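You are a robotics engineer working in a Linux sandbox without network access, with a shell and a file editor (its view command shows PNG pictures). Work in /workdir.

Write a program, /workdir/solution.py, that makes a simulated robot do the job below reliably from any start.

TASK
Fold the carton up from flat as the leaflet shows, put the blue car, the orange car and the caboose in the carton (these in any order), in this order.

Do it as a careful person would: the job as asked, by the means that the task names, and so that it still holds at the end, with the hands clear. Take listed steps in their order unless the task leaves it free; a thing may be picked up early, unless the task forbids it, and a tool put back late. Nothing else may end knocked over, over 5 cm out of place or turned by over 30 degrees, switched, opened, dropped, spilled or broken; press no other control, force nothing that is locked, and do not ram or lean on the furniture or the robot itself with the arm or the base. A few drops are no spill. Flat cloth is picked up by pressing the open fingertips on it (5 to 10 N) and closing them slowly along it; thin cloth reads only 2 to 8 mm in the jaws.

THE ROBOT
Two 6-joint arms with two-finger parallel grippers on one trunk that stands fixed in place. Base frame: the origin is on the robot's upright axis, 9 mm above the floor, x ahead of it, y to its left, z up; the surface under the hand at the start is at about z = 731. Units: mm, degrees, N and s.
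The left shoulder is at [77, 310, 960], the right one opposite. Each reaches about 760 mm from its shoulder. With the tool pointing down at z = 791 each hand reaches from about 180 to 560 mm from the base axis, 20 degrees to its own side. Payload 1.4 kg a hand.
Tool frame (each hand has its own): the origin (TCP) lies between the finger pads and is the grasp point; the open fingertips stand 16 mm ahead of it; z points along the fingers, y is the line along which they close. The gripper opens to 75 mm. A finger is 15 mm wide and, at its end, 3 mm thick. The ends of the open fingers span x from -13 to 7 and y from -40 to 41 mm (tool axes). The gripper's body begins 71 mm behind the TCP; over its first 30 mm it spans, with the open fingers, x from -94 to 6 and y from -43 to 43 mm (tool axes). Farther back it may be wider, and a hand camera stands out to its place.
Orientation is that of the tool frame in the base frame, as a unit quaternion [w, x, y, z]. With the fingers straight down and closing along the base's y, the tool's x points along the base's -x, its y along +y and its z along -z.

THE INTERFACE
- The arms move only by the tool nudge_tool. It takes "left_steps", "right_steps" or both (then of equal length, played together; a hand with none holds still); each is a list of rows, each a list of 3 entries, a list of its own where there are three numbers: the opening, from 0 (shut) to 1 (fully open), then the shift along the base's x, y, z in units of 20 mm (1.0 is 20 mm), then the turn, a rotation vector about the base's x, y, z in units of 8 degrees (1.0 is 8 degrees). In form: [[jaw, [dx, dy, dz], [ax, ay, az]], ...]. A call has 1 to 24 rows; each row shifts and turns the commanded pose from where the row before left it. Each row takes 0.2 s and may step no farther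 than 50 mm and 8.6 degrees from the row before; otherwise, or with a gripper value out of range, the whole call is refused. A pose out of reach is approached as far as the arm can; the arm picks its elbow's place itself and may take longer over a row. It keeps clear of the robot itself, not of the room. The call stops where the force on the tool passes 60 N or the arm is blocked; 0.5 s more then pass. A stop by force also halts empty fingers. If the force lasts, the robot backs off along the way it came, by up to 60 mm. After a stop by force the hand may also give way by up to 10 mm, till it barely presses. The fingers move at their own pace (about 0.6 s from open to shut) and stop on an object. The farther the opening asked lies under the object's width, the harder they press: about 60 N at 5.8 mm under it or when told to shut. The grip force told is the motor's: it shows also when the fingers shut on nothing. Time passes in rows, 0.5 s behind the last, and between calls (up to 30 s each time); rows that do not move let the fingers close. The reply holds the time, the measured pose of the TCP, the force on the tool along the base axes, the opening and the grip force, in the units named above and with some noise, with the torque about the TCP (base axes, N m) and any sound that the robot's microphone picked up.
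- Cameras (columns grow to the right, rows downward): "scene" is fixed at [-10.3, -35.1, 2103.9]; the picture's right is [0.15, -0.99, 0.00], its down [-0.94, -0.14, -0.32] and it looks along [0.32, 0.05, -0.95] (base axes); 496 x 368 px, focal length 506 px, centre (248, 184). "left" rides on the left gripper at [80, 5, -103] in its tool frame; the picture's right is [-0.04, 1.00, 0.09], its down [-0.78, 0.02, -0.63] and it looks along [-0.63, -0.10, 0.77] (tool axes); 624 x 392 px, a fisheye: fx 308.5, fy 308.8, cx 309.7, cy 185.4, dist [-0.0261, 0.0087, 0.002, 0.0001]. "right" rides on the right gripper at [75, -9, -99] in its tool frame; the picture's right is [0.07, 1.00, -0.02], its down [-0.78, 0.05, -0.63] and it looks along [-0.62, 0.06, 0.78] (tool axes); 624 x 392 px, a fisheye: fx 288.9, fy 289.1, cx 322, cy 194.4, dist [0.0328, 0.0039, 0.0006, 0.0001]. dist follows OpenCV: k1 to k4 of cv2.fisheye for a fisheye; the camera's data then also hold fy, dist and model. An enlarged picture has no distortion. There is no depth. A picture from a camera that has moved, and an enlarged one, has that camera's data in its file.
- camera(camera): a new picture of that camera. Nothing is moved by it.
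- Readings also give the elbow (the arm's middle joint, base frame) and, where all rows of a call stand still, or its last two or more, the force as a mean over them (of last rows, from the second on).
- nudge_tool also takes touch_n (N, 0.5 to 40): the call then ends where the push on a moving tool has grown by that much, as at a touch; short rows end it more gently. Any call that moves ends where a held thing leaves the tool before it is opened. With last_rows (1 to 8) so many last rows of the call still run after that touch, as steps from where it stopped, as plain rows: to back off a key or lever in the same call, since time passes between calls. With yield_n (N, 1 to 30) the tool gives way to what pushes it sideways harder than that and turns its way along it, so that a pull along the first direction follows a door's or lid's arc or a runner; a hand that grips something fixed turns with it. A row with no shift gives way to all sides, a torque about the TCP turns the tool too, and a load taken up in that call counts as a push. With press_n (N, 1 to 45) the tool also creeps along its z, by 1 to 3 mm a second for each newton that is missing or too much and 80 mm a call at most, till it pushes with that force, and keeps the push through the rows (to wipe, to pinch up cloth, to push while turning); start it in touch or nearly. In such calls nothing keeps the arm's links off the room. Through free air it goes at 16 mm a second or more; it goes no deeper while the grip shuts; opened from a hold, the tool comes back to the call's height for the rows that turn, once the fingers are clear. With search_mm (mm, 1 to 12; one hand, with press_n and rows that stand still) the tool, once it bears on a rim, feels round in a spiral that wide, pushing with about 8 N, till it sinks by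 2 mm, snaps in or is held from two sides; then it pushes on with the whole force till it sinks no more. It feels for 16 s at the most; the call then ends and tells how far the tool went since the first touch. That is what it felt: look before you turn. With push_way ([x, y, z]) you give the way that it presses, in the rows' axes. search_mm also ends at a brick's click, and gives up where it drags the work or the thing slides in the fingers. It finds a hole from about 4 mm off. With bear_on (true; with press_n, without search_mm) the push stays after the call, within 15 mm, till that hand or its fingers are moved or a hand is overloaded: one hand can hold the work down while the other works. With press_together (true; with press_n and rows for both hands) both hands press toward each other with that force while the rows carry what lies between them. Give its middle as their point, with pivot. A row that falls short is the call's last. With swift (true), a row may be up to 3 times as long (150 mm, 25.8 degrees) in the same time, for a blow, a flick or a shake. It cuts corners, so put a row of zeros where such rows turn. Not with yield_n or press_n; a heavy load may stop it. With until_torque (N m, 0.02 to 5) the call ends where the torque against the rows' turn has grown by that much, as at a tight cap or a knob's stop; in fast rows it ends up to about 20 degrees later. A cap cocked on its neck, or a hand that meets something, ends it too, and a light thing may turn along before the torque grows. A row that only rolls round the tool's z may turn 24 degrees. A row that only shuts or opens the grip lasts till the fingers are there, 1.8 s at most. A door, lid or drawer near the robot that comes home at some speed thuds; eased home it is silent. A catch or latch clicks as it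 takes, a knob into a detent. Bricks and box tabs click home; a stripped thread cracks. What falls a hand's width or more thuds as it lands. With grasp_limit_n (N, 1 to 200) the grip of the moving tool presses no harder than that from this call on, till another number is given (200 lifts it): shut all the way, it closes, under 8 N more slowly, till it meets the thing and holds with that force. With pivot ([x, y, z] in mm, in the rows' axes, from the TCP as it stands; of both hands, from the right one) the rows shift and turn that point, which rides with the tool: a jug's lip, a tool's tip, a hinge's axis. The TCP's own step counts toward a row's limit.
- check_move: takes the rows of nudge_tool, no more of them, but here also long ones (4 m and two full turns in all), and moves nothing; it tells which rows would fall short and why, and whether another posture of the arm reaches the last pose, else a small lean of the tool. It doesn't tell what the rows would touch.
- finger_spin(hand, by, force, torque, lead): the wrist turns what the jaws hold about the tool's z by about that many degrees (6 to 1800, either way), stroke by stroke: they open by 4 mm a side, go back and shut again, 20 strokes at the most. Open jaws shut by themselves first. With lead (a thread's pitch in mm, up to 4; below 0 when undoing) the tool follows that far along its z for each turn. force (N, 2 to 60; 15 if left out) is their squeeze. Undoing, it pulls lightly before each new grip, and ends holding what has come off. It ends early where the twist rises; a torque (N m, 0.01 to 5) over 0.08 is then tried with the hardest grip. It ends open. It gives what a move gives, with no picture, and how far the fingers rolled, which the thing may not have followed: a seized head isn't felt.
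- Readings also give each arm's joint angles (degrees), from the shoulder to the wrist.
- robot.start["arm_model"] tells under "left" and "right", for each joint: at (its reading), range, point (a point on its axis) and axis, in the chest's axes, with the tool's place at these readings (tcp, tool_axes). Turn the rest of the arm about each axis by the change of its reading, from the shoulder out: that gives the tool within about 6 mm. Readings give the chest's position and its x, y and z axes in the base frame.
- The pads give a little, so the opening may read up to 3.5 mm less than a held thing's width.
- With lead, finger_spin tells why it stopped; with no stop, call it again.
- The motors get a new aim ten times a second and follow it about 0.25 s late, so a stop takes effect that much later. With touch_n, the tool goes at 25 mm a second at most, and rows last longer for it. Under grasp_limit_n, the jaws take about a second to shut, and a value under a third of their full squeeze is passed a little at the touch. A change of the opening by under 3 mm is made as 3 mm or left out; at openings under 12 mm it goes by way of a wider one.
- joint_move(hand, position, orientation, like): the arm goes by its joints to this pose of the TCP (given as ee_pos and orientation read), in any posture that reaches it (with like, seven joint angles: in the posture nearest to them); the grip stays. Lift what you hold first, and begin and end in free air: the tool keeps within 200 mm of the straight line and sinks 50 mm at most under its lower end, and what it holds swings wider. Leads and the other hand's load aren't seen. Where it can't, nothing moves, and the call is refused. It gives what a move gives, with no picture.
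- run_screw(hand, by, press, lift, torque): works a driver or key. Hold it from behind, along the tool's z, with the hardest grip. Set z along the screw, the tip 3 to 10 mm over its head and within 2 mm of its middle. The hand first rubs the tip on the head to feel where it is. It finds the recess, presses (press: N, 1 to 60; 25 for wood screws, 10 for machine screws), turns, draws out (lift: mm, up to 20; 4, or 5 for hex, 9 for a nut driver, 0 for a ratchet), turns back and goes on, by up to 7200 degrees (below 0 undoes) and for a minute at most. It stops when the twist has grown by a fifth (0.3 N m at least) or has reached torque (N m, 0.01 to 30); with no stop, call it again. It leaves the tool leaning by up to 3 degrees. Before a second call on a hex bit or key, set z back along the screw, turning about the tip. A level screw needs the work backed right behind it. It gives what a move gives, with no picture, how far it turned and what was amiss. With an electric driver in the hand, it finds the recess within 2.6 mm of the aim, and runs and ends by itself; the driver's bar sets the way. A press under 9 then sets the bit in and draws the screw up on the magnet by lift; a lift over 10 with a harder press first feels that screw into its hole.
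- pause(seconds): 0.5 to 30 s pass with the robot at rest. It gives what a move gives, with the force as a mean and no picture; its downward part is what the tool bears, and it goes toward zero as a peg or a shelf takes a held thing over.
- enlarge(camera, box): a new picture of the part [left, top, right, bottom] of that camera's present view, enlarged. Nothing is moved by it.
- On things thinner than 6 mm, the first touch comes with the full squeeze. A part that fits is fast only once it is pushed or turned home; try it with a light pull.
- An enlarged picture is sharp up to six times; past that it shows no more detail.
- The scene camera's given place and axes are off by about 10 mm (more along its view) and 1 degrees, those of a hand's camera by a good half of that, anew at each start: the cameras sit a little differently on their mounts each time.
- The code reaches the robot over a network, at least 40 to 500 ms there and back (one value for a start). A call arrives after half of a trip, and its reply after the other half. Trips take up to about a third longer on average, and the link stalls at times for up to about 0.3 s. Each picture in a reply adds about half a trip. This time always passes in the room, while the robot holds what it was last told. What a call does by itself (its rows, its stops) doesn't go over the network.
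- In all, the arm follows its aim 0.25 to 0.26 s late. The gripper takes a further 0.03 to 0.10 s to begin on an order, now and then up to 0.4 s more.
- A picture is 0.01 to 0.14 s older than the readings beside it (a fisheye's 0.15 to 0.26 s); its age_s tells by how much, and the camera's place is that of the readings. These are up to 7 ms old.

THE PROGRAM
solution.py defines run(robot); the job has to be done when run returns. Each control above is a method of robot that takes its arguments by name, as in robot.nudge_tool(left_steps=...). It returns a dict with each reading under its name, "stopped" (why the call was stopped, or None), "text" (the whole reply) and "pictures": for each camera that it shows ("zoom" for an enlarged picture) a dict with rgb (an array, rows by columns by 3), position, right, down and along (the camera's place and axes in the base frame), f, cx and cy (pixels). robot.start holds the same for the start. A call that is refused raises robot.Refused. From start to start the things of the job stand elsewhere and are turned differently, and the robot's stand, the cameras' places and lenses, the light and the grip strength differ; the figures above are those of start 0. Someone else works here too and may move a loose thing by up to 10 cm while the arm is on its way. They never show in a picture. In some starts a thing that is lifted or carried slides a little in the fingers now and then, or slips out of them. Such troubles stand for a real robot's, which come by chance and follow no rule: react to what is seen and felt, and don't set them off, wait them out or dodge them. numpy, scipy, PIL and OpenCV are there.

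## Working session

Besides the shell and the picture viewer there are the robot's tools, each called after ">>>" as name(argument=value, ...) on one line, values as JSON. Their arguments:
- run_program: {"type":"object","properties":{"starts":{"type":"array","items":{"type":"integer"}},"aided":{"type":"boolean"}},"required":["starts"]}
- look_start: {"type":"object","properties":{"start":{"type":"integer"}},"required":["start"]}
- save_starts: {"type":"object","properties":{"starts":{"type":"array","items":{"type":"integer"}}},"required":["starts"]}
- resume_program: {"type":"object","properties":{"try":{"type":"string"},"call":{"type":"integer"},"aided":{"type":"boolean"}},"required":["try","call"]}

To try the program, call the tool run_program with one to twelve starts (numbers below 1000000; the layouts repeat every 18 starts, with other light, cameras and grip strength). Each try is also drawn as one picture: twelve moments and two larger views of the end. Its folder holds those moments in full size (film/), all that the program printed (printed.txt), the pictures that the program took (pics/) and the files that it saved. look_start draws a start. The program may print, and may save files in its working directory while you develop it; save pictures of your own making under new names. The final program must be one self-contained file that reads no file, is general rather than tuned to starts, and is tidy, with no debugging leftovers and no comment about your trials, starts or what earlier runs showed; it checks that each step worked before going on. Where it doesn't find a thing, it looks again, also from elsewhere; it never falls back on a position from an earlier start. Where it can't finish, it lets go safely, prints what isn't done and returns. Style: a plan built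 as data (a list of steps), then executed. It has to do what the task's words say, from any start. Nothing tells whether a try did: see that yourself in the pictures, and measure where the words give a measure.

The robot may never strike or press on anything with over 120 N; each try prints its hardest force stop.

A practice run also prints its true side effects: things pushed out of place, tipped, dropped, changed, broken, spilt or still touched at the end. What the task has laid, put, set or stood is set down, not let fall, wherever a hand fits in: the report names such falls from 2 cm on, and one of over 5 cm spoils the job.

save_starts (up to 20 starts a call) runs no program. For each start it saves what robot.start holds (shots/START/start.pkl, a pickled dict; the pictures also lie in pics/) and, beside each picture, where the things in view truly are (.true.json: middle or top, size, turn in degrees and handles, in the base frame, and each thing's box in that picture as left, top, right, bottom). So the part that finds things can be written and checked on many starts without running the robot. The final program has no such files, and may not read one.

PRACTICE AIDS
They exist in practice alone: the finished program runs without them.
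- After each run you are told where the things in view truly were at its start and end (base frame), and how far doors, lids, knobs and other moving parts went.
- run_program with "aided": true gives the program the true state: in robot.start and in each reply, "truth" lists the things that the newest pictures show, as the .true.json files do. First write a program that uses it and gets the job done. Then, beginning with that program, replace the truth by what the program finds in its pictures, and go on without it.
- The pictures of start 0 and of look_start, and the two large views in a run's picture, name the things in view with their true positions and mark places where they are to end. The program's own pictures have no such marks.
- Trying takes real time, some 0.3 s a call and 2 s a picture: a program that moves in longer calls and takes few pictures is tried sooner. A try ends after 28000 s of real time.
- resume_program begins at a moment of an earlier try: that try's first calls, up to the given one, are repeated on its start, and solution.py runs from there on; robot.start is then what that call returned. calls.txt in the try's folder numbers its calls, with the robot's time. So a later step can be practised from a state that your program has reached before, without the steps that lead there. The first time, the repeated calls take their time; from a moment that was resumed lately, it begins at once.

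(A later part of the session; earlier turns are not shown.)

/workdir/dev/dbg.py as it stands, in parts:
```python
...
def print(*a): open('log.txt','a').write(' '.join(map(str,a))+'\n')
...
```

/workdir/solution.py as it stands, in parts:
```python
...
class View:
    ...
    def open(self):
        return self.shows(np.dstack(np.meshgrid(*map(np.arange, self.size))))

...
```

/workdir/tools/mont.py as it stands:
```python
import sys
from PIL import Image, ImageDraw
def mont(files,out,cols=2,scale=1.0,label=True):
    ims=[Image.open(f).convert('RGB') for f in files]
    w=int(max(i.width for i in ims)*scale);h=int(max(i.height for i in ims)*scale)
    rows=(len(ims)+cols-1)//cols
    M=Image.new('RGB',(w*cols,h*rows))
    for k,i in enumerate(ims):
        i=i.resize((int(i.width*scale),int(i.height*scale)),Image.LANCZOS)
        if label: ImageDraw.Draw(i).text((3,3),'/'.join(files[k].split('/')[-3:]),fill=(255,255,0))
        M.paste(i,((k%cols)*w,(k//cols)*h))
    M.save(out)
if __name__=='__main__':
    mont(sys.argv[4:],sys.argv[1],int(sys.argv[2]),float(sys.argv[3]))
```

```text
truly, parts that move: carton left wall top turns from 90 (shut) to 0 (open) degrees: 0 at the start, -0.1 to 99.5 on the way, 91.1 at the end; carton left outer wall turns from 90 (shut) to 0 (open) degrees: -0 at the start, -0 to 90.3 on the way, 89.5 at the end; carton right front ear turns from 90 (shut) to 0 (open) degrees: 0 at the start, -4.3 to 96.8 on the way, 89.7 at the end; carton left inner wall turns from 90 (shut) to 0 (open) degrees: 0 at the start, 0 to 111.5 on the way, 88.3 at the end; carton left front ear turns from 90 (shut) to 0 (open) degrees: -0 at the start, -4.3 to 110.1 on the way, 89.7 at the end; orange car fourth wheelset turns from 0 (shut) to 360 (open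) degrees: -0 at the start, -2.5 to 234.3 on the way, 234.3 at the end; carton right wall top turns from 90 (shut) to 0 (open) degrees: 0 at the start, -0.4 to 93.2 on the way, 90.2 at the end; carton right inner wall turns from 90 (shut) to 0 (open) degrees: 0 at the start, -0.7 to 112.2 on the way, 89.1 at the end

start 206: the program ran to its end; ended at 1575 s after 654 calls; force stops 0; side effects: none; picture: runs/115_start206/film.png
truly, at the start (base frame, mm): carton middle [468.0, 16.0, 741.0], turned -111.0 degrees; blue car middle [434.0, -283.0, 764.0], turned -21.0 degrees; carton inside top [472.0, 15.0, 743.0], turned -111.0 degrees; orange car middle [401.0, -400.0, 762.0], turned -61.0 degrees; caboose middle [490.0, 347.0, 766.0], turned -65.0 degrees; carton front wall middle [364.0, 57.0, 741.0], turned to -0.0 degrees (shut 90.0, open 0.0); carton right front ear middle [312.0, -78.0, 741.0], turned to 0.0 degrees (shut 90.0, open 0.0); carton left front ear middle [418.0, 191.0, 741.0], turned to -0.0 degrees (shut 90.0, open 0.0); carton right inner wall middle [392.0, -178.0, 741.0], turned to 0.0 degrees (shut 90.0, open 0.0); carton right wall top middle [404.0, -147.0, 741.0], turned to 0.0 degrees (shut 90.0, open 0.0); carton right outer wall middle [416.0, -116.0, 741.0], turned to -0.0 degrees (shut 90.0, open 0.0); stock box kit board middle [464.0, 19.0, 735.0], turned -102.0 degrees; carton left outer wall middle [520.0, 148.0, 741.0], turned to -0.0 degrees (shut 90.0, open 0.0); carton left wall top middle [532.0, 179.0, 741.0], turned to 0.0 degrees (shut 90.0, open 0.0); orange car first wheelset middle [373.0, -348.0, 747.0], turned to 5.0 degrees (shut 0.0, open 360.0); carton right back ear middle [518.0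, -159.0, 741.0], turned to -0.0 degrees (shut 90.0, open 0.0)
truly, at the end (base frame, mm): carton middle [438.0, 44.0, 741.0], turned -87.0 degrees; blue car middle [383.0, 39.0, 767.0], turned 92.0 degrees; carton inside top [442.0, 45.0, 743.0], turned -87.0 degrees; orange car middle [432.0, 48.0, 768.0], turned 94.0 degrees; caboose middle [479.0, 66.0, 769.0], turned -82.0 degrees; carton left wall top middle [431.0, 152.0, 803.0], turned to 87.2 degrees (shut 90.0, open 0.0); carton left outer wall middle [431.0, 155.0, 772.0], turned to 89.5 degrees (shut 90.0, open 0.0); carton left inner wall middle [432.0, 148.0, 773.0], turned to 92.1 degrees (shut 90.0, open 0.0); carton right wall top middle [445.0, -63.0, 802.0], turned to 90.4 degrees (shut 90.0, open 0.0); carton right outer wall middle [445.0, -66.0, 772.0], turned to 89.5 degrees (shut 90.0, open 0.0); carton front wall middle [356.0, 40.0, 772.0], turned to 89.3 degrees (shut 90.0, open 0.0); carton right inner wall middle [444.0, -59.0, 772.0], turned to 88.9 degrees (shut 90.0, open 0.0); carton back wall middle [520.0, 49.0, 772.0], turned to 89.0 degrees (shut 90.0, open 0.0); stock box kit board middle [464.0, 18.0, 735.0], turned -102.0 degrees
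truly, parts that move: carton front wall turns from 90 (shut) to 0 (open) degrees: -0 at the start, -0 to 100.2 on the way, 89.3 at the end; carton right front ear turns from 90 (shut) to 0 (open) degrees: 0 at the start, -3 to 90 on the way, 89.7 at the end; carton left front ear turns from 90 (shut) to 0 (open) degrees: -0 at the start, -3 to 97.7 on the way, 89.7 at the end; carton right inner wall turns from 90 (shut) to 0 (open) degrees: 0 at the start, -1.3 to 111.9 on the way, 88.9 at the end; carton right wall top turns from 90 (shut) to 0 (open) degrees: 0 at the start, 0 to 99.7 on the way, 90.4 at the end; carton right outer wall turns from 90 (shut) to 0 (open) degrees: -0 at the start, -0 to 90.4 on the way, 89.5 at the end; carton left outer wall turns from 90 (shut) to 0 (open) degrees: -0 at the start, -0 to 90.7 on the way, 89.5 at the end; carton left wall top turns from 90 (shut) to 0 (open) degrees: 0 at the start, 0 to 99.1 on the way, 87.2 at the end

start 207: the program ran to its end; ended at 1765 s after 837 calls; force stops 3, the hardest at 63 N; side effects: none; picture: runs/115_start207/film.png
truly, at the start (base frame, mm): carton middle [319.0, 146.0, 752.0], turned -91.0 degrees; blue car middle [378.0, -144.0, 775.0], turned 6.0 degrees; carton inside top [323.0, 146.0, 753.0], turned -91.0 degrees; orange car middle [302.0, -242.0, 776.0], turned 10.0 degrees; caboose middle [399.0, 519.0, 774.0], turned 168.0 degrees; carton left wall top middle [322.0, 322.0, 752.0], turned to 0.0 degrees (shut 90.0, open 0.0); carton left outer wall middle [321.0, 288.0, 752.0], turned to 0.0 degrees (shut 90.0, open 0.0); carton right wall top middle [317.0, -29.0, 752.0], turned to 0.0 degrees (shut 90.0, open 0.0); carton right outer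 wall middle [317.0, 5.0, 752.0], turned to 0.0 degrees (shut 90.0, open 0.0); carton left inner wall middle [322.0, 355.0, 752.0], turned to 0.0 degrees (shut 90.0, open 0.0); carton right inner wall middle [317.0, -62.0, 752.0], turned to 0.0 degrees (shut 90.0, open 0.0); carton right front ear middle [207.0, 3.0, 752.0], turned to 0.0 degrees (shut 90.0, open 0.0); carton left back ear middle [432.0, 290.0, 752.0], turned to 0.0 degrees (shut 90.0, open 0.0); carton left front ear middle [210.0, 292.0, 752.0], turned to 0.0 degrees (shut 90.0, open 0.0); carton right back ear middle [428.0, 0.0, 752.0], turned to 0.0 degrees (shut 90.0, open 0.0); stock box kit board middle [319.0, 142.0, 746.0], turned -89.0 degrees
truly, at the end (base frame, mm): carton middle [385.0, 55.0, 752.0], turned -91.0 degrees; blue car middle [338.0, 56.0, 778.0], turned 86.0 degrees; carton inside top [389.0, 55.0, 753.0], turned -91.0 degrees; orange car middle [388.0, 58.0, 779.0], turned 86.0 degrees; caboose middle [440.0, 82.0, 777.0], turned 97.0 degrees; carton left wall top middle [388.0, 163.0, 813.0], turned to 91.1 degrees (shut 90.0, open 0.0); carton left outer wall middle [388.0, 166.0, 782.0], turned to 89.5 degrees (shut 90.0, open 0.0); carton left inner wall middle [388.0, 159.0, 782.0], turned to 88.2 degrees (shut 90.0, open 0.0); stock box kit board middle [318.0, 143.0, 746.0], turned -89.0 degrees; carton right wall top middle [383.0, -53.0, 813.0], turned to 93.0 degrees (shut 90.0, open 0.0); carton right outer wall middle [382.0, -56.0, 782.0], turned to 89.6 degrees (shut 90.0, open 0.0); carton right inner wall middle [383.0, -49.0, 782.0], turned to 86.3 degrees (shut 90.0, open 0.0); carton front wall middle [303.0, 57.0, 782.0], turned to 89.5 degrees (shut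 90.0, open 0.0); carton back wall middle [467.0, 53.0, 782.0], turned to 89.1 degrees (shut 90.0, open 0.0); stock box leaflet middle [674.0, 136.0, 874.0], turned -78.0 degrees
truly, parts that move: carton left wall top turns from 90 (shut) to 0 (open) degrees: 0 at the start, -0.3 to 99.8 on the way, 91.1 at the end; carton left outer wall turns from 90 (shut) to 0 (open) degrees: 0 at the start, 0 to 90.4 on the way, 89.5 at the end; carton right wall top turns from 90 (shut) to 0 (open) degrees: 0 at the start, 0 to 99.8 on the way, 93 at the end; carton right outer wall turns from 90 (shut) to 0 (open) degrees: 0 at the start, 0 to 90.4 on the way, 89.6 at the end; carton left inner wall turns from 90 (shut) to 0 (open) degrees: 0 at the start, -1.9 to 100.3 on the way, 88.2 at the end; carton right inner wall turns from 90 (shut) to 0 (open) degrees: 0 at the start, -2.3 to 108.6 on the way, 86.3 at the end; carton right front ear turns from 90 (shut) to 0 (open) degrees: 0 at the start, -5 to 90 on the way, 89.7 at the end; carton left back ear turns from 90 (shut) to 0 (open) degrees: 0 at the start, -5.4 to 117.1 on the way, 89.7 at the end
While trying to roll the side walls over till their tabs click: stopped in row 18 (left hand): the force on the tool passed its limit at 60 N (the readings are from after the stop); the commanded pose is now the measured one

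start 208: the program ran to its end; ended at 1422 s after 719 calls; force stops 0; side effects: none; picture: runs/115_start208/film.png
truly, at the start (base frame, mm): carton middle [409.0, 99.0, 746.0], turned -94.0 degrees; blue car middle [412.0, -186.0, 769.0], turned 160.0 degrees; carton inside top [413.0, 99.0, 748.0], turned -94.0 degrees; orange car middle [411.0, -261.0, 770.0], turned -21.0 degrees; caboose middle [518.0, 419.0, 772.0], turned 112.0 degrees; carton right front ear middle [288.0, -37.0, 746.0], turned to 0.0 degrees (shut 90.0, open 0.0); carton right inner wall middle [393.0, -109.0, 746.0], turned to 0.0 degrees (shut 90.0, open 0.0); carton front wall middle [297.0, 108.0, 746.0], turned to 0.0 degrees (shut 90.0, open 0.0); carton left front ear middle [309.0, 252.0, 746.0], turned to 0.0 degrees (shut 90.0, open 0.0); carton left outer wall middle [420.0, 240.0, 746.0], turned to 0.0 degrees (shut 90.0, open 0.0); carton right wall top middle [396.0, -76.0, 746.0], turned to 0.0 degrees (shut 90.0, open 0.0); stock box kit board middle [405.0, 97.0, 740.0], turned -91.0 degrees; carton right outer wall middle [398.0, -42.0, 746.0], turned to 0.0 degrees (shut 90.0, open 0.0); carton left wall top middle [422.0, 274.0, 746.0], turned to 0.0 degrees (shut 90.0, open 0.0); carton left inner wall middle [425.0, 307.0, 746.0], turned to 0.0 degrees (shut 90.0, open 0.0); carton back wall middle [521.0, 91.0, 746.0], turned to 0.0 degrees (shut 90.0, open 0.0)
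truly, at the end (base frame, mm): carton middle [394.0, 17.0, 746.0], turned -89.0 degrees; blue car middle [344.0, 14.0, 772.0], turned -89.0 degrees; carton inside top [398.0, 17.0, 748.0], turned -89.0 degrees; orange car middle [393.0, 18.0, 773.0], turned 90.0 degrees; caboose middle [447.0, 44.0, 775.0], turned 97.0 degrees; carton left wall top middle [391.0, 124.0, 807.0], turned to 92.0 degrees (shut 90.0, open 0.0); carton left outer wall middle [391.0, 128.0, 777.0], turned to 89.6 degrees (shut 90.0, open 0.0); carton left inner wall middle [391.0, 121.0, 777.0], turned to 87.4 degrees (shut 90.0, open 0.0); carton right wall top middle [396.0, -91.0, 807.0], turned to 89.9 degrees (shut 90.0, open 0.0); carton right outer wall middle [396.0, -94.0, 777.0], turned to 89.5 degrees (shut 90.0, open 0.0); carton right inner wall middle [396.0, -87.0, 777.0], turned to 89.4 degrees (shut 90.0, open 0.0); stock box kit board middle [406.0, 97.0, 740.0], turned -91.0 degrees; carton front wall middle [312.0, 15.0, 777.0], turned to 89.4 degrees (shut 90.0, open 0.0); carton back wall middle [475.0, 19.0, 777.0], turned to 89.3 degrees (shut 90.0, open 0.0)
truly, parts that move: carton right front ear turns from 90 (shut) to 0 (open) degrees: 0 at the start, -6.5 to 91.5 on the way, 89.7 at the end; carton right inner wall turns from 90 (shut) to 0 (open) degrees: 0 at the start, -2.8 to 111.7 on the way, 89.4 at the end; carton front wall turns from 90 (shut) to 0 (open) degrees: 0 at the start, 0 to 92.5 on the way, 89.4 at the end; carton left front ear turns from 90 (shut) to 0 (open) degrees: 0 at the start, -6.5 to 92.1 on the way, 89.7 at the end; carton left outer wall turns from 90 (shut) to 0 (open) degrees: 0 at the start, 0 to 90.5 on the way, 89.6 at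 the end; carton right wall top turns from 90 (shut) to 0 (open) degrees: 0 at the start, 0 to 99.8 on the way, 89.9 at the end; carton right outer wall turns from 90 (shut) to 0 (open) degrees: 0 at the start, 0 to 90.5 on the way, 89.5 at the end; carton left wall top turns from 90 (shut) to 0 (open) degrees: 0 at the start, 0 to 100 on the way, 92 at the end
While trying to roll the side walls over till their tabs click: no free way for the right hand

start 209: the program ran to its end; ended at 1309 s after 657 calls; force stops 0; side effects: none; picture: runs/115_start209/film.png
truly, at the start (base frame, mm): carton middle [429.0, -65.0, 742.0], turned -115.0 degrees; blue car middle [286.0, -329.0, 765.0], turned 141.0 degrees; carton inside top [433.0, -66.0, 744.0], turned -115.0 degrees; orange car middle [293.0, -425.0, 766.0], turned -13.0 degrees; caboose middle [520.0, 222.0, 768.0], turned -26.0 degrees; carton right inner wall middle [343.0, -254.0, 742.0], turned to 0.0 degrees (shut 90.0, open 0.0); carton right wall top middle [357.0, -224.0, 742.0], turned to 0.0 degrees (shut 90.0, open 0.0); carton right back ear middle [470.0, -242.0, 742.0], turned to 0.0 degrees (shut 90.0, open 0.0); carton right outer wall middle [371.0, -193.0, 742.0], turned to 0.0 degrees (shut 90.0, open 0.0); carton front wall middle [327.0, -18.0, 742.0], turned to 0.0 degrees (shut 90.0, open 0.0); carton left front ear middle [388.0, 113.0, 742.0], turned to 0.0 degrees (shut 90.0, open 0.0); carton right front ear middle [269.0, -150.0, 742.0], turned to 0.0 degrees (shut 90.0, open 0.0); stock box kit board middle [433.0, -65.0, 736.0], turned -122.0 degrees; carton left outer wall middle [488.0, 64.0, 742.0], turned to 0.0 degrees (shut 90.0, open 0.0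); carton left wall top middle [502.0, 95.0, 742.0], turned to 0.0 degrees (shut 90.0, open 0.0); carton back wall middle [531.0, -111.0, 742.0], turned to 0.0 degrees (shut 90.0, open 0.0)
truly, at the end (base frame, mm): carton middle [413.0, -95.0, 742.0], turned -87.0 degrees; blue car middle [473.0, -117.0, 768.0], turned -91.0 degrees; carton inside top [417.0, -95.0, 744.0], turned -87.0 degrees; orange car middle [361.0, -76.0, 769.0], turned 93.0 degrees; caboose middle [415.0, -89.0, 771.0], turned -88.0 degrees; carton right wall top middle [420.0, -202.0, 803.0], turned to 91.7 degrees (shut 90.0, open 0.0); carton right outer wall middle [420.0, -206.0, 773.0], turned to 89.5 degrees (shut 90.0, open 0.0); carton right inner wall middle [420.0, -199.0, 773.0], turned to 87.7 degrees (shut 90.0, open 0.0); carton front wall middle [332.0, -100.0, 773.0], turned to 89.3 degrees (shut 90.0, open 0.0); carton back wall middle [495.0, -90.0, 773.0], turned to 89.4 degrees (shut 90.0, open 0.0); stock box kit board middle [432.0, -66.0, 736.0], turned -122.0 degrees; carton left wall top middle [407.0, 13.0, 803.0], turned to 93.0 degrees (shut 90.0, open 0.0); carton left outer wall middle [407.0, 16.0, 773.0], turned to 89.6 degrees (shut 90.0, open 0.0); carton left inner wall middle [407.0, 9.0, 773.0], turned to 86.3 degrees (shut 90.0, open 0.0)
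truly, parts that move: carton right inner wall turns from 90 (shut) to 0 (open) degrees: 0 at the start, -0.1 to 99.8 on the way, 87.7 at the end; carton right wall top turns from 90 (shut) to 0 (open) degrees: 0 at the start, -0.2 to 99.6 on the way, 91.7 at the end; carton right back ear turns from 90 (shut) to 0 (open) degrees: 0 at the start, -1.1 to 110.2 on the way, 89.7 at the end; carton right outer wall turns from 90 (shut) to 0 (open) degrees: 0 at the start, 0 to 90.4 on the way, 89.5 at the end; carton front wall turns from 90 (shut) to 0 (open) degrees: 0 at the start, 0 to 97.4 on the way, 89.3 at the end; carton left front ear turns from 90 (shut) to 0 (open) degrees: 0 at the start, -5.7 to 90 on the way, 89.7 at the end; carton right front ear turns from 90 (shut) to 0 (open) degrees: 0 at the start, -5.7 to 96.3 on the way, 89.7 at the end; carton left outer wall turns from 90 (shut) to 0 (open) degrees: 0 at the start, 0 to 90.4 on the way, 89.6 at the end

start 210: the program ran to its end; ended at 1345 s after 602 calls; force stops 0; side effects: none; picture: runs/115_start210/film.png
truly, at the start (base frame, mm): carton middle [446.0, 56.0, 745.0], turned -69.0 degrees; blue car middle [500.0, -239.0, 768.0], turned -26.0 degrees; carton inside top [450.0, 57.0, 746.0], turned -69.0 degrees; orange car middle [495.0, -351.0, 765.0], turned 140.0 degrees; caboose middle [427.0, 392.0, 770.0], turned 67.0 degrees; carton left front ear middle [291.0, 151.0, 745.0], turned to -0.0 degrees (shut 90.0, open 0.0); carton front wall middle [341.0, 15.0, 745.0], turned to -0.0 degrees (shut 90.0, open 0.0); carton left outer wall middle [395.0, 188.0, 745.0], turned to -0.0 degrees (shut 90.0, open 0.0); carton left wall top middle [383.0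, 219.0, 745.0], turned to 0.0 degrees (shut 90.0, open 0.0); carton left inner wall middle [371.0, 251.0, 745.0], turned to 0.0 degrees (shut 90.0, open 0.0); stock box kit board middle [441.0, 53.0, 739.0], turned -82.0 degrees; carton right front ear middle [394.0, -119.0, 745.0], turned to -0.0 degrees (shut 90.0, open 0.0); carton left back ear middle [498.0, 230.0, 745.0], turned to 0.0 degrees (shut 90.0, open 0.0); caboose first wheelset middle [407.0, 344.0, 749.0], turned to 0.1 degrees (shut 0.0, open 360.0); carton back wall middle [551.0, 96.0, 745.0], turned to -0.0 degrees (shut 90.0, open 0.0); carton right outer wall middle [497.0, -77.0, 745.0], turned to -0.0 degrees (shut 90.0, open 0.0)
truly, at the end (base frame, mm): carton middle [396.0, 77.0, 745.0], turned -72.0 degrees; blue car middle [349.0, 57.0, 771.0], turned 109.0 degrees; orange car middle [397.0, 69.0, 772.0], turned -73.0 degrees; caboose middle [437.0, 100.0, 773.0], turned -72.0 degrees; carton left wall top middle [363.0, 179.0, 806.0], turned to 90.1 degrees (shut 90.0, open 0.0); carton left outer wall middle [362.0, 183.0, 775.0], turned to 89.5 degrees (shut 90.0, open 0.0); carton left inner wall middle [364.0, 176.0, 776.0], turned to 89.2 degrees (shut 90.0, open 0.0); carton front wall middle [318.0, 52.0, 775.0], turned to 89.3 degrees (shut 90.0, open 0.0); carton back wall middle [474.0, 102.0, 775.0], turned to 88.9 degrees (shut 90.0, open 0.0); carton right front ear middle [387.0, -39.0, 774.0], turned to 89.7 degrees (shut 90.0, open 0.0); carton right wall top middle [430.0, -25.0, 805.0], turned to 93.7 degrees (shut 90.0, open 0.0); stock box kit board middle [441.0, 53.0, 739.0], turned -82.0 degrees; carton right outer wall middle [431.0, -29.0, 775.0], turned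 to 89.6 degrees (shut 90.0, open 0.0); carton right inner wall middle [428.0, -22.0, 775.0], turned to 85.6 degrees (shut 90.0, open 0.0)
truly, parts that move: carton left front ear turns from 90 (shut) to 0 (open) degrees: -0 at the start, -0.9 to 90 on the way, 89.7 at the end; carton front wall turns from 90 (shut) to 0 (open) degrees: -0 at the start, -0 to 102.5 on the way, 89.3 at the end; carton left outer wall turns from 90 (shut) to 0 (open) degrees: -0 at the start, -0 to 90.4 on the way, 89.5 at the end; carton left wall top turns from 90 (shut) to 0 (open) degrees: 0 at the start, 0 to 99.6 on the way, 90.1 at the end; carton left inner wall turns from 90 (shut) to 0 (open) degrees: 0 at the start, 0 to 112.4 on the way, 89.2 at the end; carton right front ear turns from 90 (shut) to 0 (open) degrees: -0 at the start, -0.9 to 102.1 on the way, 89.7 at the end; carton left back ear turns from 90 (shut) to 0 (open) degrees: 0 at the start, -0.9 to 97.8 on the way, 89.7 at the end; caboose first wheelset turns from 0 (shut) to 360 (open) degrees: 0.1 at the start, 0.1 to 2.5 on the way, 2.5 at the end

start 211: the program ran to its end; ended at 1446 s after 699 calls; force stops 1, the hardest at 60 N; side effects: none; picture: runs/115_start211/film.png
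truly, at the start (base frame, mm): carton middle [459.0, 113.0, 752.0], turned -98.0 degrees; blue car middle [526.0, -154.0, 775.0], turned 5.0 degrees; carton inside top [463.0, 112.0, 754.0], turned -98.0 degrees; orange car middle [497.0, -239.0, 776.0], turned 0.0 degrees; caboose middle [529.0, 404.0, 778.0], turned -22.0 degrees; carton front wall middle [348.0, 128.0, 752.0], turned to 0.0 degrees (shut 90.0, open 0.0); carton right front ear middle [330.0, -15.0, 752.0], turned to 0.0 degrees (shut 90.0, open 0.0); carton left front ear middle [369.0, 271.0, 752.0], turned to 0.0 degrees (shut 90.0, open 0.0); stock box kit board middle [460.0, 118.0, 746.0], turned -81.0 degrees; carton right inner wall middle [431.0, -94.0, 752.0], turned to 0.0 degrees (shut 90.0, open 0.0); carton right wall top middle [435.0, -61.0, 752.0], turned to 0.0 degrees (shut 90.0, open 0.0); carton right outer wall middle [440.0, -28.0, 752.0], turned to 0.0 degrees (shut 90.0, open 0.0); carton left outer wall middle [479.0, 253.0, 752.0], turned to 0.0 degrees (shut 90.0, open 0.0); carton left wall top middle [483.0, 286.0, 752.0], turned to 0.0 degrees (shut 90.0, open 0.0); carton left inner wall middle [488.0, 319.0, 752.0], turned to 0.0 degrees (shut 90.0, open 0.0); carton back wall middle [570.0, 97.0, 752.0], turned to 0.0 degrees (shut 90.0, open 0.0)
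truly, at the end (base frame, mm): carton middle [399.0, 144.0, 752.0], turned -102.0 degrees; blue car middle [342.0, 152.0, 778.0], turned 74.0 degrees; carton inside top [403.0, 143.0, 754.0], turned -102.0 degrees; orange car middle [392.0, 132.0, 779.0], turned 75.0 degrees; caboose middle [449.0, 150.0, 781.0], turned -102.0 degrees; carton left front ear middle [378.0, 259.0, 782.0], turned to 89.7 degrees (shut 90.0, open 0.0); carton left wall top middle [421.0, 250.0, 813.0], turned to 92.7 degrees (shut 90.0, open 0.0); carton left outer wall middle [422.0, 253.0, 783.0], turned to 89.6 degrees (shut 90.0, open 0.0); carton left inner wall middle [421.0, 246.0, 783.0], turned to 86.6 degrees (shut 90.0, open 0.0); carton front wall middle [319.0, 161.0, 783.0], turned to 89.3 degrees (shut 90.0, open 0.0); carton left back ear middle [465.0, 240.0, 782.0], turned to 89.7 degrees (shut 90.0, open 0.0); carton back wall middle [479.0, 127.0, 783.0], turned to 89.2 degrees (shut 90.0, open 0.0); carton right wall top middle [377.0, 39.0, 813.0], turned to 90.7 degrees (shut 90.0, open 0.0); stock box kit board middle [460.0, 119.0, 746.0], turned -81.0 degrees; carton right inner wall middle [378.0, 43.0, 783.0], turned to 88.6 degrees (shut 90.0, open 0.0); carton right outer wall middle [377.0, 36.0, 783.0], turned to 89.5 degrees (shut 90.0, open 0.0)
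truly, parts that move: carton front wall turns from 90 (shut) to 0 (open) degrees: 0 at the start, 0 to 101.2 on the way, 89.3 at the end; carton right front ear turns from 90 (shut) to 0 (open) degrees: 0 at the start, -5.8 to 94.2 on the way, 89.7 at the end; carton left front ear turns from 90 (shut) to 0 (open) degrees: 0 at the start, -5.8 to 116.7 on the way, 89.7 at the end; carton right inner wall turns from 90 (shut) to 0 (open) degrees: 0 at the start, -2.6 to 105.7 on the way, 88.6 at the end; carton right wall top turns from 90 (shut) to 0 (open) degrees: 0 at the start, 0 to 99.6 on the way, 90.7 at the end; carton right outer wall turns from 90 (shut) to 0 (open) degrees: 0 at the start, 0 to 90.4 on the way, 89.5 at the end; carton left outer wall turns from 90 (shut) to 0 (open) degrees: 0 at the start, 0 to 90.4 on the way, 89.6 at the end; carton left wall top turns from 90 (shut) to 0 (open) degrees: 0 at the start, 0 to 99.6 on the way, 92.7 at the end
While trying to raise the side walls: stopped in row 2 (left hand): the force on the tool passed its limit at 60 N (the readings are from after the stop); the commanded pose is now the measured one
```

```bash
cd /workdir; cmp solution.py tmp/clean_115.py; ls runs/115_start200/film; python3 tools/mont.py tmp/m.png 4 0.6 $(for s in $(seq 200 211); do ls runs/115_start$s/film/* | tail -1; done); python3 -c "
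from PIL import Image; print(Image.open('tmp/m.png').size)"
```

```text
00_0s.png
01_34s.png
02_71s.png
03_123s.png
04_206s.png
05_308s.png
06_438s.png
07_617s.png
08_852s.png
09_1011s.png
10_1183s.png
11_1356s.png
(1536, 720)
```

View /workdir/tmp/m.png

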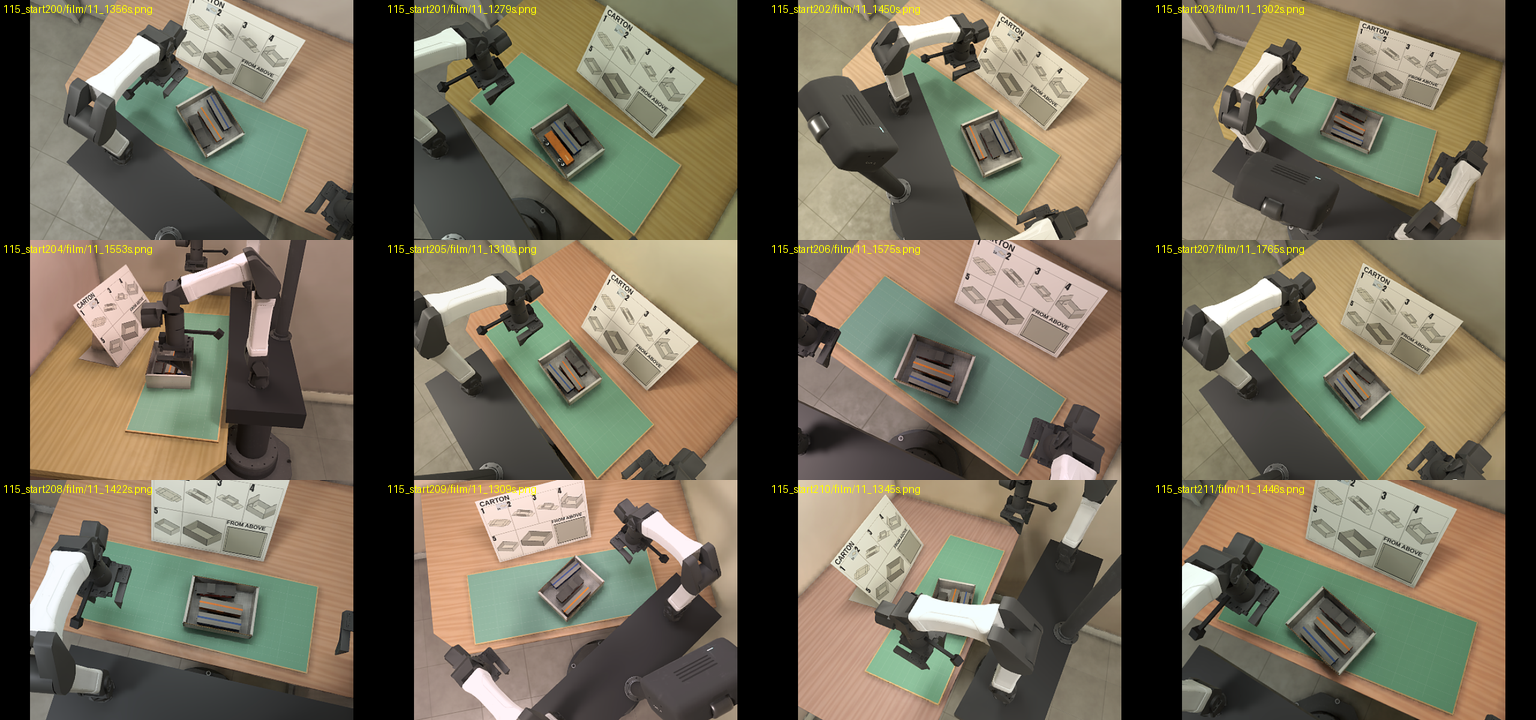

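>>> run_program(starts=[212,213,214,215,216,217,219,220,222,223,225,227])

```text
start 212: the program ran to its end; ended at 1442 s after 674 calls; force stops 0; side effects: none; picture: runs/116_start212/film.png
truly, at the start (base frame, mm): carton middle [480.0, 43.0, 748.0], turned -100.0 degrees; blue car middle [553.0, -226.0, 771.0], turned 177.0 degrees; carton inside top [484.0, 42.0, 750.0], turned -100.0 degrees; orange car middle [507.0, -318.0, 772.0], turned 153.0 degrees; caboose middle [387.0, 307.0, 774.0], turned -97.0 degrees; carton front wall middle [370.0, 62.0, 748.0], turned to 0.0 degrees (shut 90.0, open 0.0); carton right front ear middle [346.0, -81.0, 748.0], turned to 0.0 degrees (shut 90.0, open 0.0); carton left front ear middle [396.0, 204.0, 748.0], turned to 0.0 degrees (shut 90.0, open 0.0); caboose fourth wheelset middle [380.0, 256.0, 752.0], turned to -0.0 degrees (shut 0.0, open 360.0); stock box kit board middle [481.0, 47.0, 742.0], turned -84.0 degrees; carton right outer wall middle [456.0, -97.0, 748.0], turned to 0.0 degrees (shut 90.0, open 0.0); carton left outer wall middle [505.0, 182.0, 748.0], turned to 0.0 degrees (shut 90.0, open 0.0); carton right wall top middle [450.0, -130.0, 748.0], turned to 0.0 degrees (shut 90.0, open 0.0); carton left wall top middle [511.0, 215.0, 748.0], turned to 0.0 degrees (shut 90.0, open 0.0); carton right inner wall middle [444.0, -163.0, 748.0], turned to 0.0 degrees (shut 90.0, open 0.0); carton left inner wall middle [516.0, 248.0, 748.0], turned to 0.0 degrees (shut 90.0, open 0.0)
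truly, at the end (base frame, mm): carton middle [415.0, 33.0, 748.0], turned -91.0 degrees; blue car middle [365.0, 38.0, 774.0], turned -91.0 degrees; carton inside top [419.0, 33.0, 750.0], turned -91.0 degrees; orange car middle [413.0, 29.0, 775.0], turned -94.0 degrees; caboose middle [468.0, 52.0, 777.0], turned 97.0 degrees; carton left wall top middle [416.0, 141.0, 809.0], turned to 92.2 degrees (shut 90.0, open 0.0); carton left outer wall middle [416.0, 144.0, 779.0], turned to 89.6 degrees (shut 90.0, open 0.0); carton left inner wall middle [416.0, 137.0, 779.0], turned to 87.1 degrees (shut 90.0, open 0.0); carton right wall top middle [413.0, -75.0, 809.0], turned to 90.6 degrees (shut 90.0, open 0.0); carton right outer wall middle [413.0, -78.0, 779.0], turned to 89.5 degrees (shut 90.0, open 0.0); carton right inner wall middle [413.0, -71.0, 779.0], turned to 88.8 degrees (shut 90.0, open 0.0); carton front wall middle [333.0, 34.0, 779.0], turned to 89.4 degrees (shut 90.0, open 0.0); stock box kit board middle [482.0, 46.0, 742.0], turned -84.0 degrees; carton back wall middle [497.0, 32.0, 779.0], turned to 89.1 degrees (shut 90.0, open 0.0)
truly, parts that move: carton front wall turns from 90 (shut) to 0 (open) degrees: 0 at the start, 0 to 94.3 on the way, 89.4 at the end; carton right front ear turns from 90 (shut) to 0 (open) degrees: 0 at the start, -4 to 90 on the way, 89.7 at the end; carton left front ear turns from 90 (shut) to 0 (open) degrees: 0 at the start, -4 to 92.1 on the way, 89.7 at the end; caboose fourth wheelset turns from 0 (shut) to 360 (open) degrees: -0 at the start, -27.7 to -0 on the way, -6.8 at the end; carton right outer wall turns from 90 (shut) to 0 (open) degrees: 0 at the start, 0 to 90.4 on the way, 89.5 at the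 end; carton left outer wall turns from 90 (shut) to 0 (open) degrees: 0 at the start, 0 to 90.5 on the way, 89.6 at the end; carton right wall top turns from 90 (shut) to 0 (open) degrees: 0 at the start, 0 to 100 on the way, 90.6 at the end; carton left wall top turns from 90 (shut) to 0 (open) degrees: 0 at the start, -0.2 to 99.9 on the way, 92.2 at the end

start 213: the program ran to its end; ended at 1164 s after 635 calls; force stops 0; side effects: none; picture: runs/116_start213/film.png
truly, at the start (base frame, mm): carton middle [479.0, -78.0, 745.0], turned -93.0 degrees; blue car middle [449.0, -374.0, 768.0], turned -20.0 degrees; carton inside top [483.0, -78.0, 747.0], turned -93.0 degrees; orange car middle [482.0, -456.0, 769.0], turned 177.0 degrees; caboose middle [616.0, 163.0, 771.0], turned 96.0 degrees; carton right front ear middle [361.0, -217.0, 745.0], turned to 0.0 degrees (shut 90.0, open 0.0); blue car first wheelset middle [395.0, -354.0, 749.0], turned to 0.0 degrees (shut 0.0, open 360.0); carton right wall top middle [470.0, -253.0, 745.0], turned to 0.0 degrees (shut 90.0, open 0.0); carton right outer wall middle [471.0, -219.0, 745.0], turned to 0.0 degrees (shut 90.0, open 0.0); carton right inner wall middle [468.0, -286.0, 745.0], turned to 0.0 degrees (shut 90.0, open 0.0); carton front wall middle [367.0, -72.0, 745.0], turned to 0.0 degrees (shut 90.0, open 0.0); stock box kit board middle [482.0, -79.0, 739.0], turned -99.0 degrees; carton right back ear middle [582.0, -228.0, 745.0], turned to 0.0 degrees (shut 90.0, open 0.0); carton back wall middle [591.0, -84.0, 745.0], turned to 0.0 degrees (shut 90.0, open 0.0); carton left front ear middle [375.0, 72.0, 745.0], turned to 0.0 degrees (shut 90.0, open 0.0);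 carton left inner wall middle [489.0, 131.0, 745.0], turned to 0.0 degrees (shut 90.0, open 0.0)
truly, at the end (base frame, mm): carton middle [441.0, -28.0, 745.0], turned -92.0 degrees; blue car middle [489.0, -56.0, 771.0], turned 78.0 degrees; carton inside top [445.0, -28.0, 747.0], turned -92.0 degrees; orange car middle [393.0, -19.0, 772.0], turned -91.0 degrees; caboose middle [435.0, -30.0, 774.0], turned -91.0 degrees; carton right wall top middle [437.0, -135.0, 806.0], turned to 89.7 degrees (shut 90.0, open 0.0); carton right front ear middle [393.0, -134.0, 775.0], turned to 89.7 degrees (shut 90.0, open 0.0); carton right outer wall middle [437.0, -139.0, 776.0], turned to 89.5 degrees (shut 90.0, open 0.0); carton right inner wall middle [438.0, -131.0, 776.0], turned to 89.6 degrees (shut 90.0, open 0.0); carton left wall top middle [444.0, 80.0, 806.0], turned to 91.6 degrees (shut 90.0, open 0.0); carton left outer wall middle [444.0, 83.0, 776.0], turned to 89.5 degrees (shut 90.0, open 0.0); carton left inner wall middle [444.0, 76.0, 776.0], turned to 87.7 degrees (shut 90.0, open 0.0); carton front wall middle [359.0, -25.0, 776.0], turned to 89.1 degrees (shut 90.0, open 0.0); stock box kit board middle [482.0, -79.0, 739.0], turned -99.0 degrees; carton back wall middle [523.0, -30.0, 776.0], turned to 89.4 degrees (shut 90.0, open 0.0)
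truly, parts that move: carton right front ear turns from 90 (shut) to 0 (open) degrees: 0 at the start, -2.6 to 97.7 on the way, 89.7 at the end; blue car first wheelset turns from 0 (shut) to 360 (open) degrees: 0 at the start, 0 to 0.4 on the way, 0.4 at the end; carton right wall top turns from 90 (shut) to 0 (open) degrees: 0 at the start, 0 to 99.9 on the way, 89.7 at the end; carton right outer wall turns from 90 (shut) to 0 (open) degrees: 0 at the start, 0 to 90.4 on the way, 89.5 at the end; carton right inner wall turns from 90 (shut) to 0 (open) degrees: 0 at the start, -1.4 to 112.7 on the way, 89.6 at the end; carton front wall turns from 90 (shut) to 0 (open) degrees: 0 at the start, 0 to 104.2 on the way, 89.1 at the end; carton right back ear turns from 90 (shut) to 0 (open) degrees: 0 at the start, -1.2 to 90 on the way, 89.7 at the end; carton back wall turns from 90 (shut) to 0 (open) degrees: 0 at the start, 0 to 99.5 on the way, 89.4 at the end

start 214: the program ran to its end; ended at 1410 s after 683 calls; force stops 0; side effects: none; picture: runs/116_start214/film.png
truly, at the start (base frame, mm): carton middle [350.0, 21.0, 755.0], turned -81.0 degrees; blue car middle [484.0, -213.0, 778.0], turned 61.0 degrees; carton inside top [353.0, 22.0, 757.0], turned -81.0 degrees; orange car middle [420.0, -358.0, 776.0], turned 109.0 degrees; caboose middle [325.0, 318.0, 779.0], turned 157.0 degrees; carton left outer wall middle [326.0, 161.0, 755.0], turned to 0.0 degrees (shut 90.0, open 0.0); carton left wall top middle [321.0, 194.0, 755.0], turned to 0.0 degrees (shut 90.0, open 0.0); carton left front ear middle [217.0, 146.0, 755.0], turned to 0.0 degrees (shut 90.0, open 0.0); carton left inner wall middle [315.0, 227.0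, 755.0], turned to 0.0 degrees (shut 90.0, open 0.0); stock box kit board middle [348.0, 19.0, 749.0], turned -76.0 degrees; carton front wall middle [239.0, 3.0, 755.0], turned to 0.0 degrees (shut 90.0, open 0.0); carton left back ear middle [435.0, 182.0, 755.0], turned to 0.0 degrees (shut 90.0, open 0.0); carton right front ear middle [264.0, -139.0, 755.0], turned to 0.0 degrees (shut 90.0, open 0.0); carton right wall top middle [378.0, -152.0, 755.0], turned to 0.0 degrees (shut 90.0, open 0.0); carton right outer wall middle [373.0, -118.0, 755.0], turned to 0.0 degrees (shut 90.0, open 0.0); carton right inner wall middle [384.0, -184.0, 755.0], turned to 0.0 degrees (shut 90.0, open 0.0)
truly, at the end (base frame, mm): carton middle [401.0, 8.0, 755.0], turned -63.0 degrees; blue car middle [441.0, 29.0, 781.0], turned 116.0 degrees; carton inside top [404.0, 10.0, 757.0], turned -63.0 degrees; orange car middle [353.0, -11.0, 782.0], turned 117.0 degrees; caboose middle [402.0, 2.0, 782.0], turned 116.0 degrees; carton left wall top middle [352.0, 104.0, 816.0], turned to 93.0 degrees (shut 90.0, open 0.0); carton left outer wall middle [350.0, 107.0, 786.0], turned to 89.6 degrees (shut 90.0, open 0.0); carton right front ear middle [410.0, -108.0, 785.0], turned to 89.7 degrees (shut 90.0, open 0.0); carton left inner wall middle [354.0, 101.0, 786.0], turned to 86.3 degrees (shut 90.0, open 0.0); carton right wall top middle [450.0, -88.0, 816.0], turned to 92.2 degrees (shut 90.0, open 0.0); carton right outer wall middle [451.0, -91.0, 786.0], turned to 89.6 degrees (shut 90.0, open 0.0); carton right inner wall middle [448.0, -85.0, 786.0], turned to 87.2 degrees (shut 90.0, open 0.0); carton front wall middle [328.0, -29.0, 786.0], turned to 89.1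 degrees (shut 90.0, open 0.0); stock box kit board middle [349.0, 18.0, 749.0], turned -76.0 degrees; carton back wall middle [474.0, 45.0, 786.0], turned to 89.4 degrees (shut 90.0, open 0.0)
truly, parts that move: carton left outer wall turns from 90 (shut) to 0 (open) degrees: 0 at the start, 0 to 90.4 on the way, 89.6 at the end; carton left wall top turns from 90 (shut) to 0 (open) degrees: 0 at the start, 0 to 100 on the way, 93 at the end; carton left front ear turns from 90 (shut) to 0 (open) degrees: 0 at the start, -4.1 to 94.6 on the way, 89.7 at the end; carton left inner wall turns from 90 (shut) to 0 (open) degrees: 0 at the start, -2.4 to 111.5 on the way, 86.3 at the end; carton front wall turns from 90 (shut) to 0 (open) degrees: 0 at the start, 0 to 93.5 on the way, 89.1 at the end; carton left back ear turns from 90 (shut) to 0 (open) degrees: 0 at the start, -3.9 to 90 on the way, 89.7 at the end; carton right front ear turns from 90 (shut) to 0 (open) degrees: 0 at the start, -4.1 to 90.7 on the way, 89.7 at the end; carton right wall top turns from 90 (shut) to 0 (open) degrees: 0 at the start, 0 to 99.4 on the way, 92.2 at the end

start 215: the program ran to its end; ended at 1569 s after 686 calls; force stops 0; side effects: none; picture: runs/116_start215/film.png
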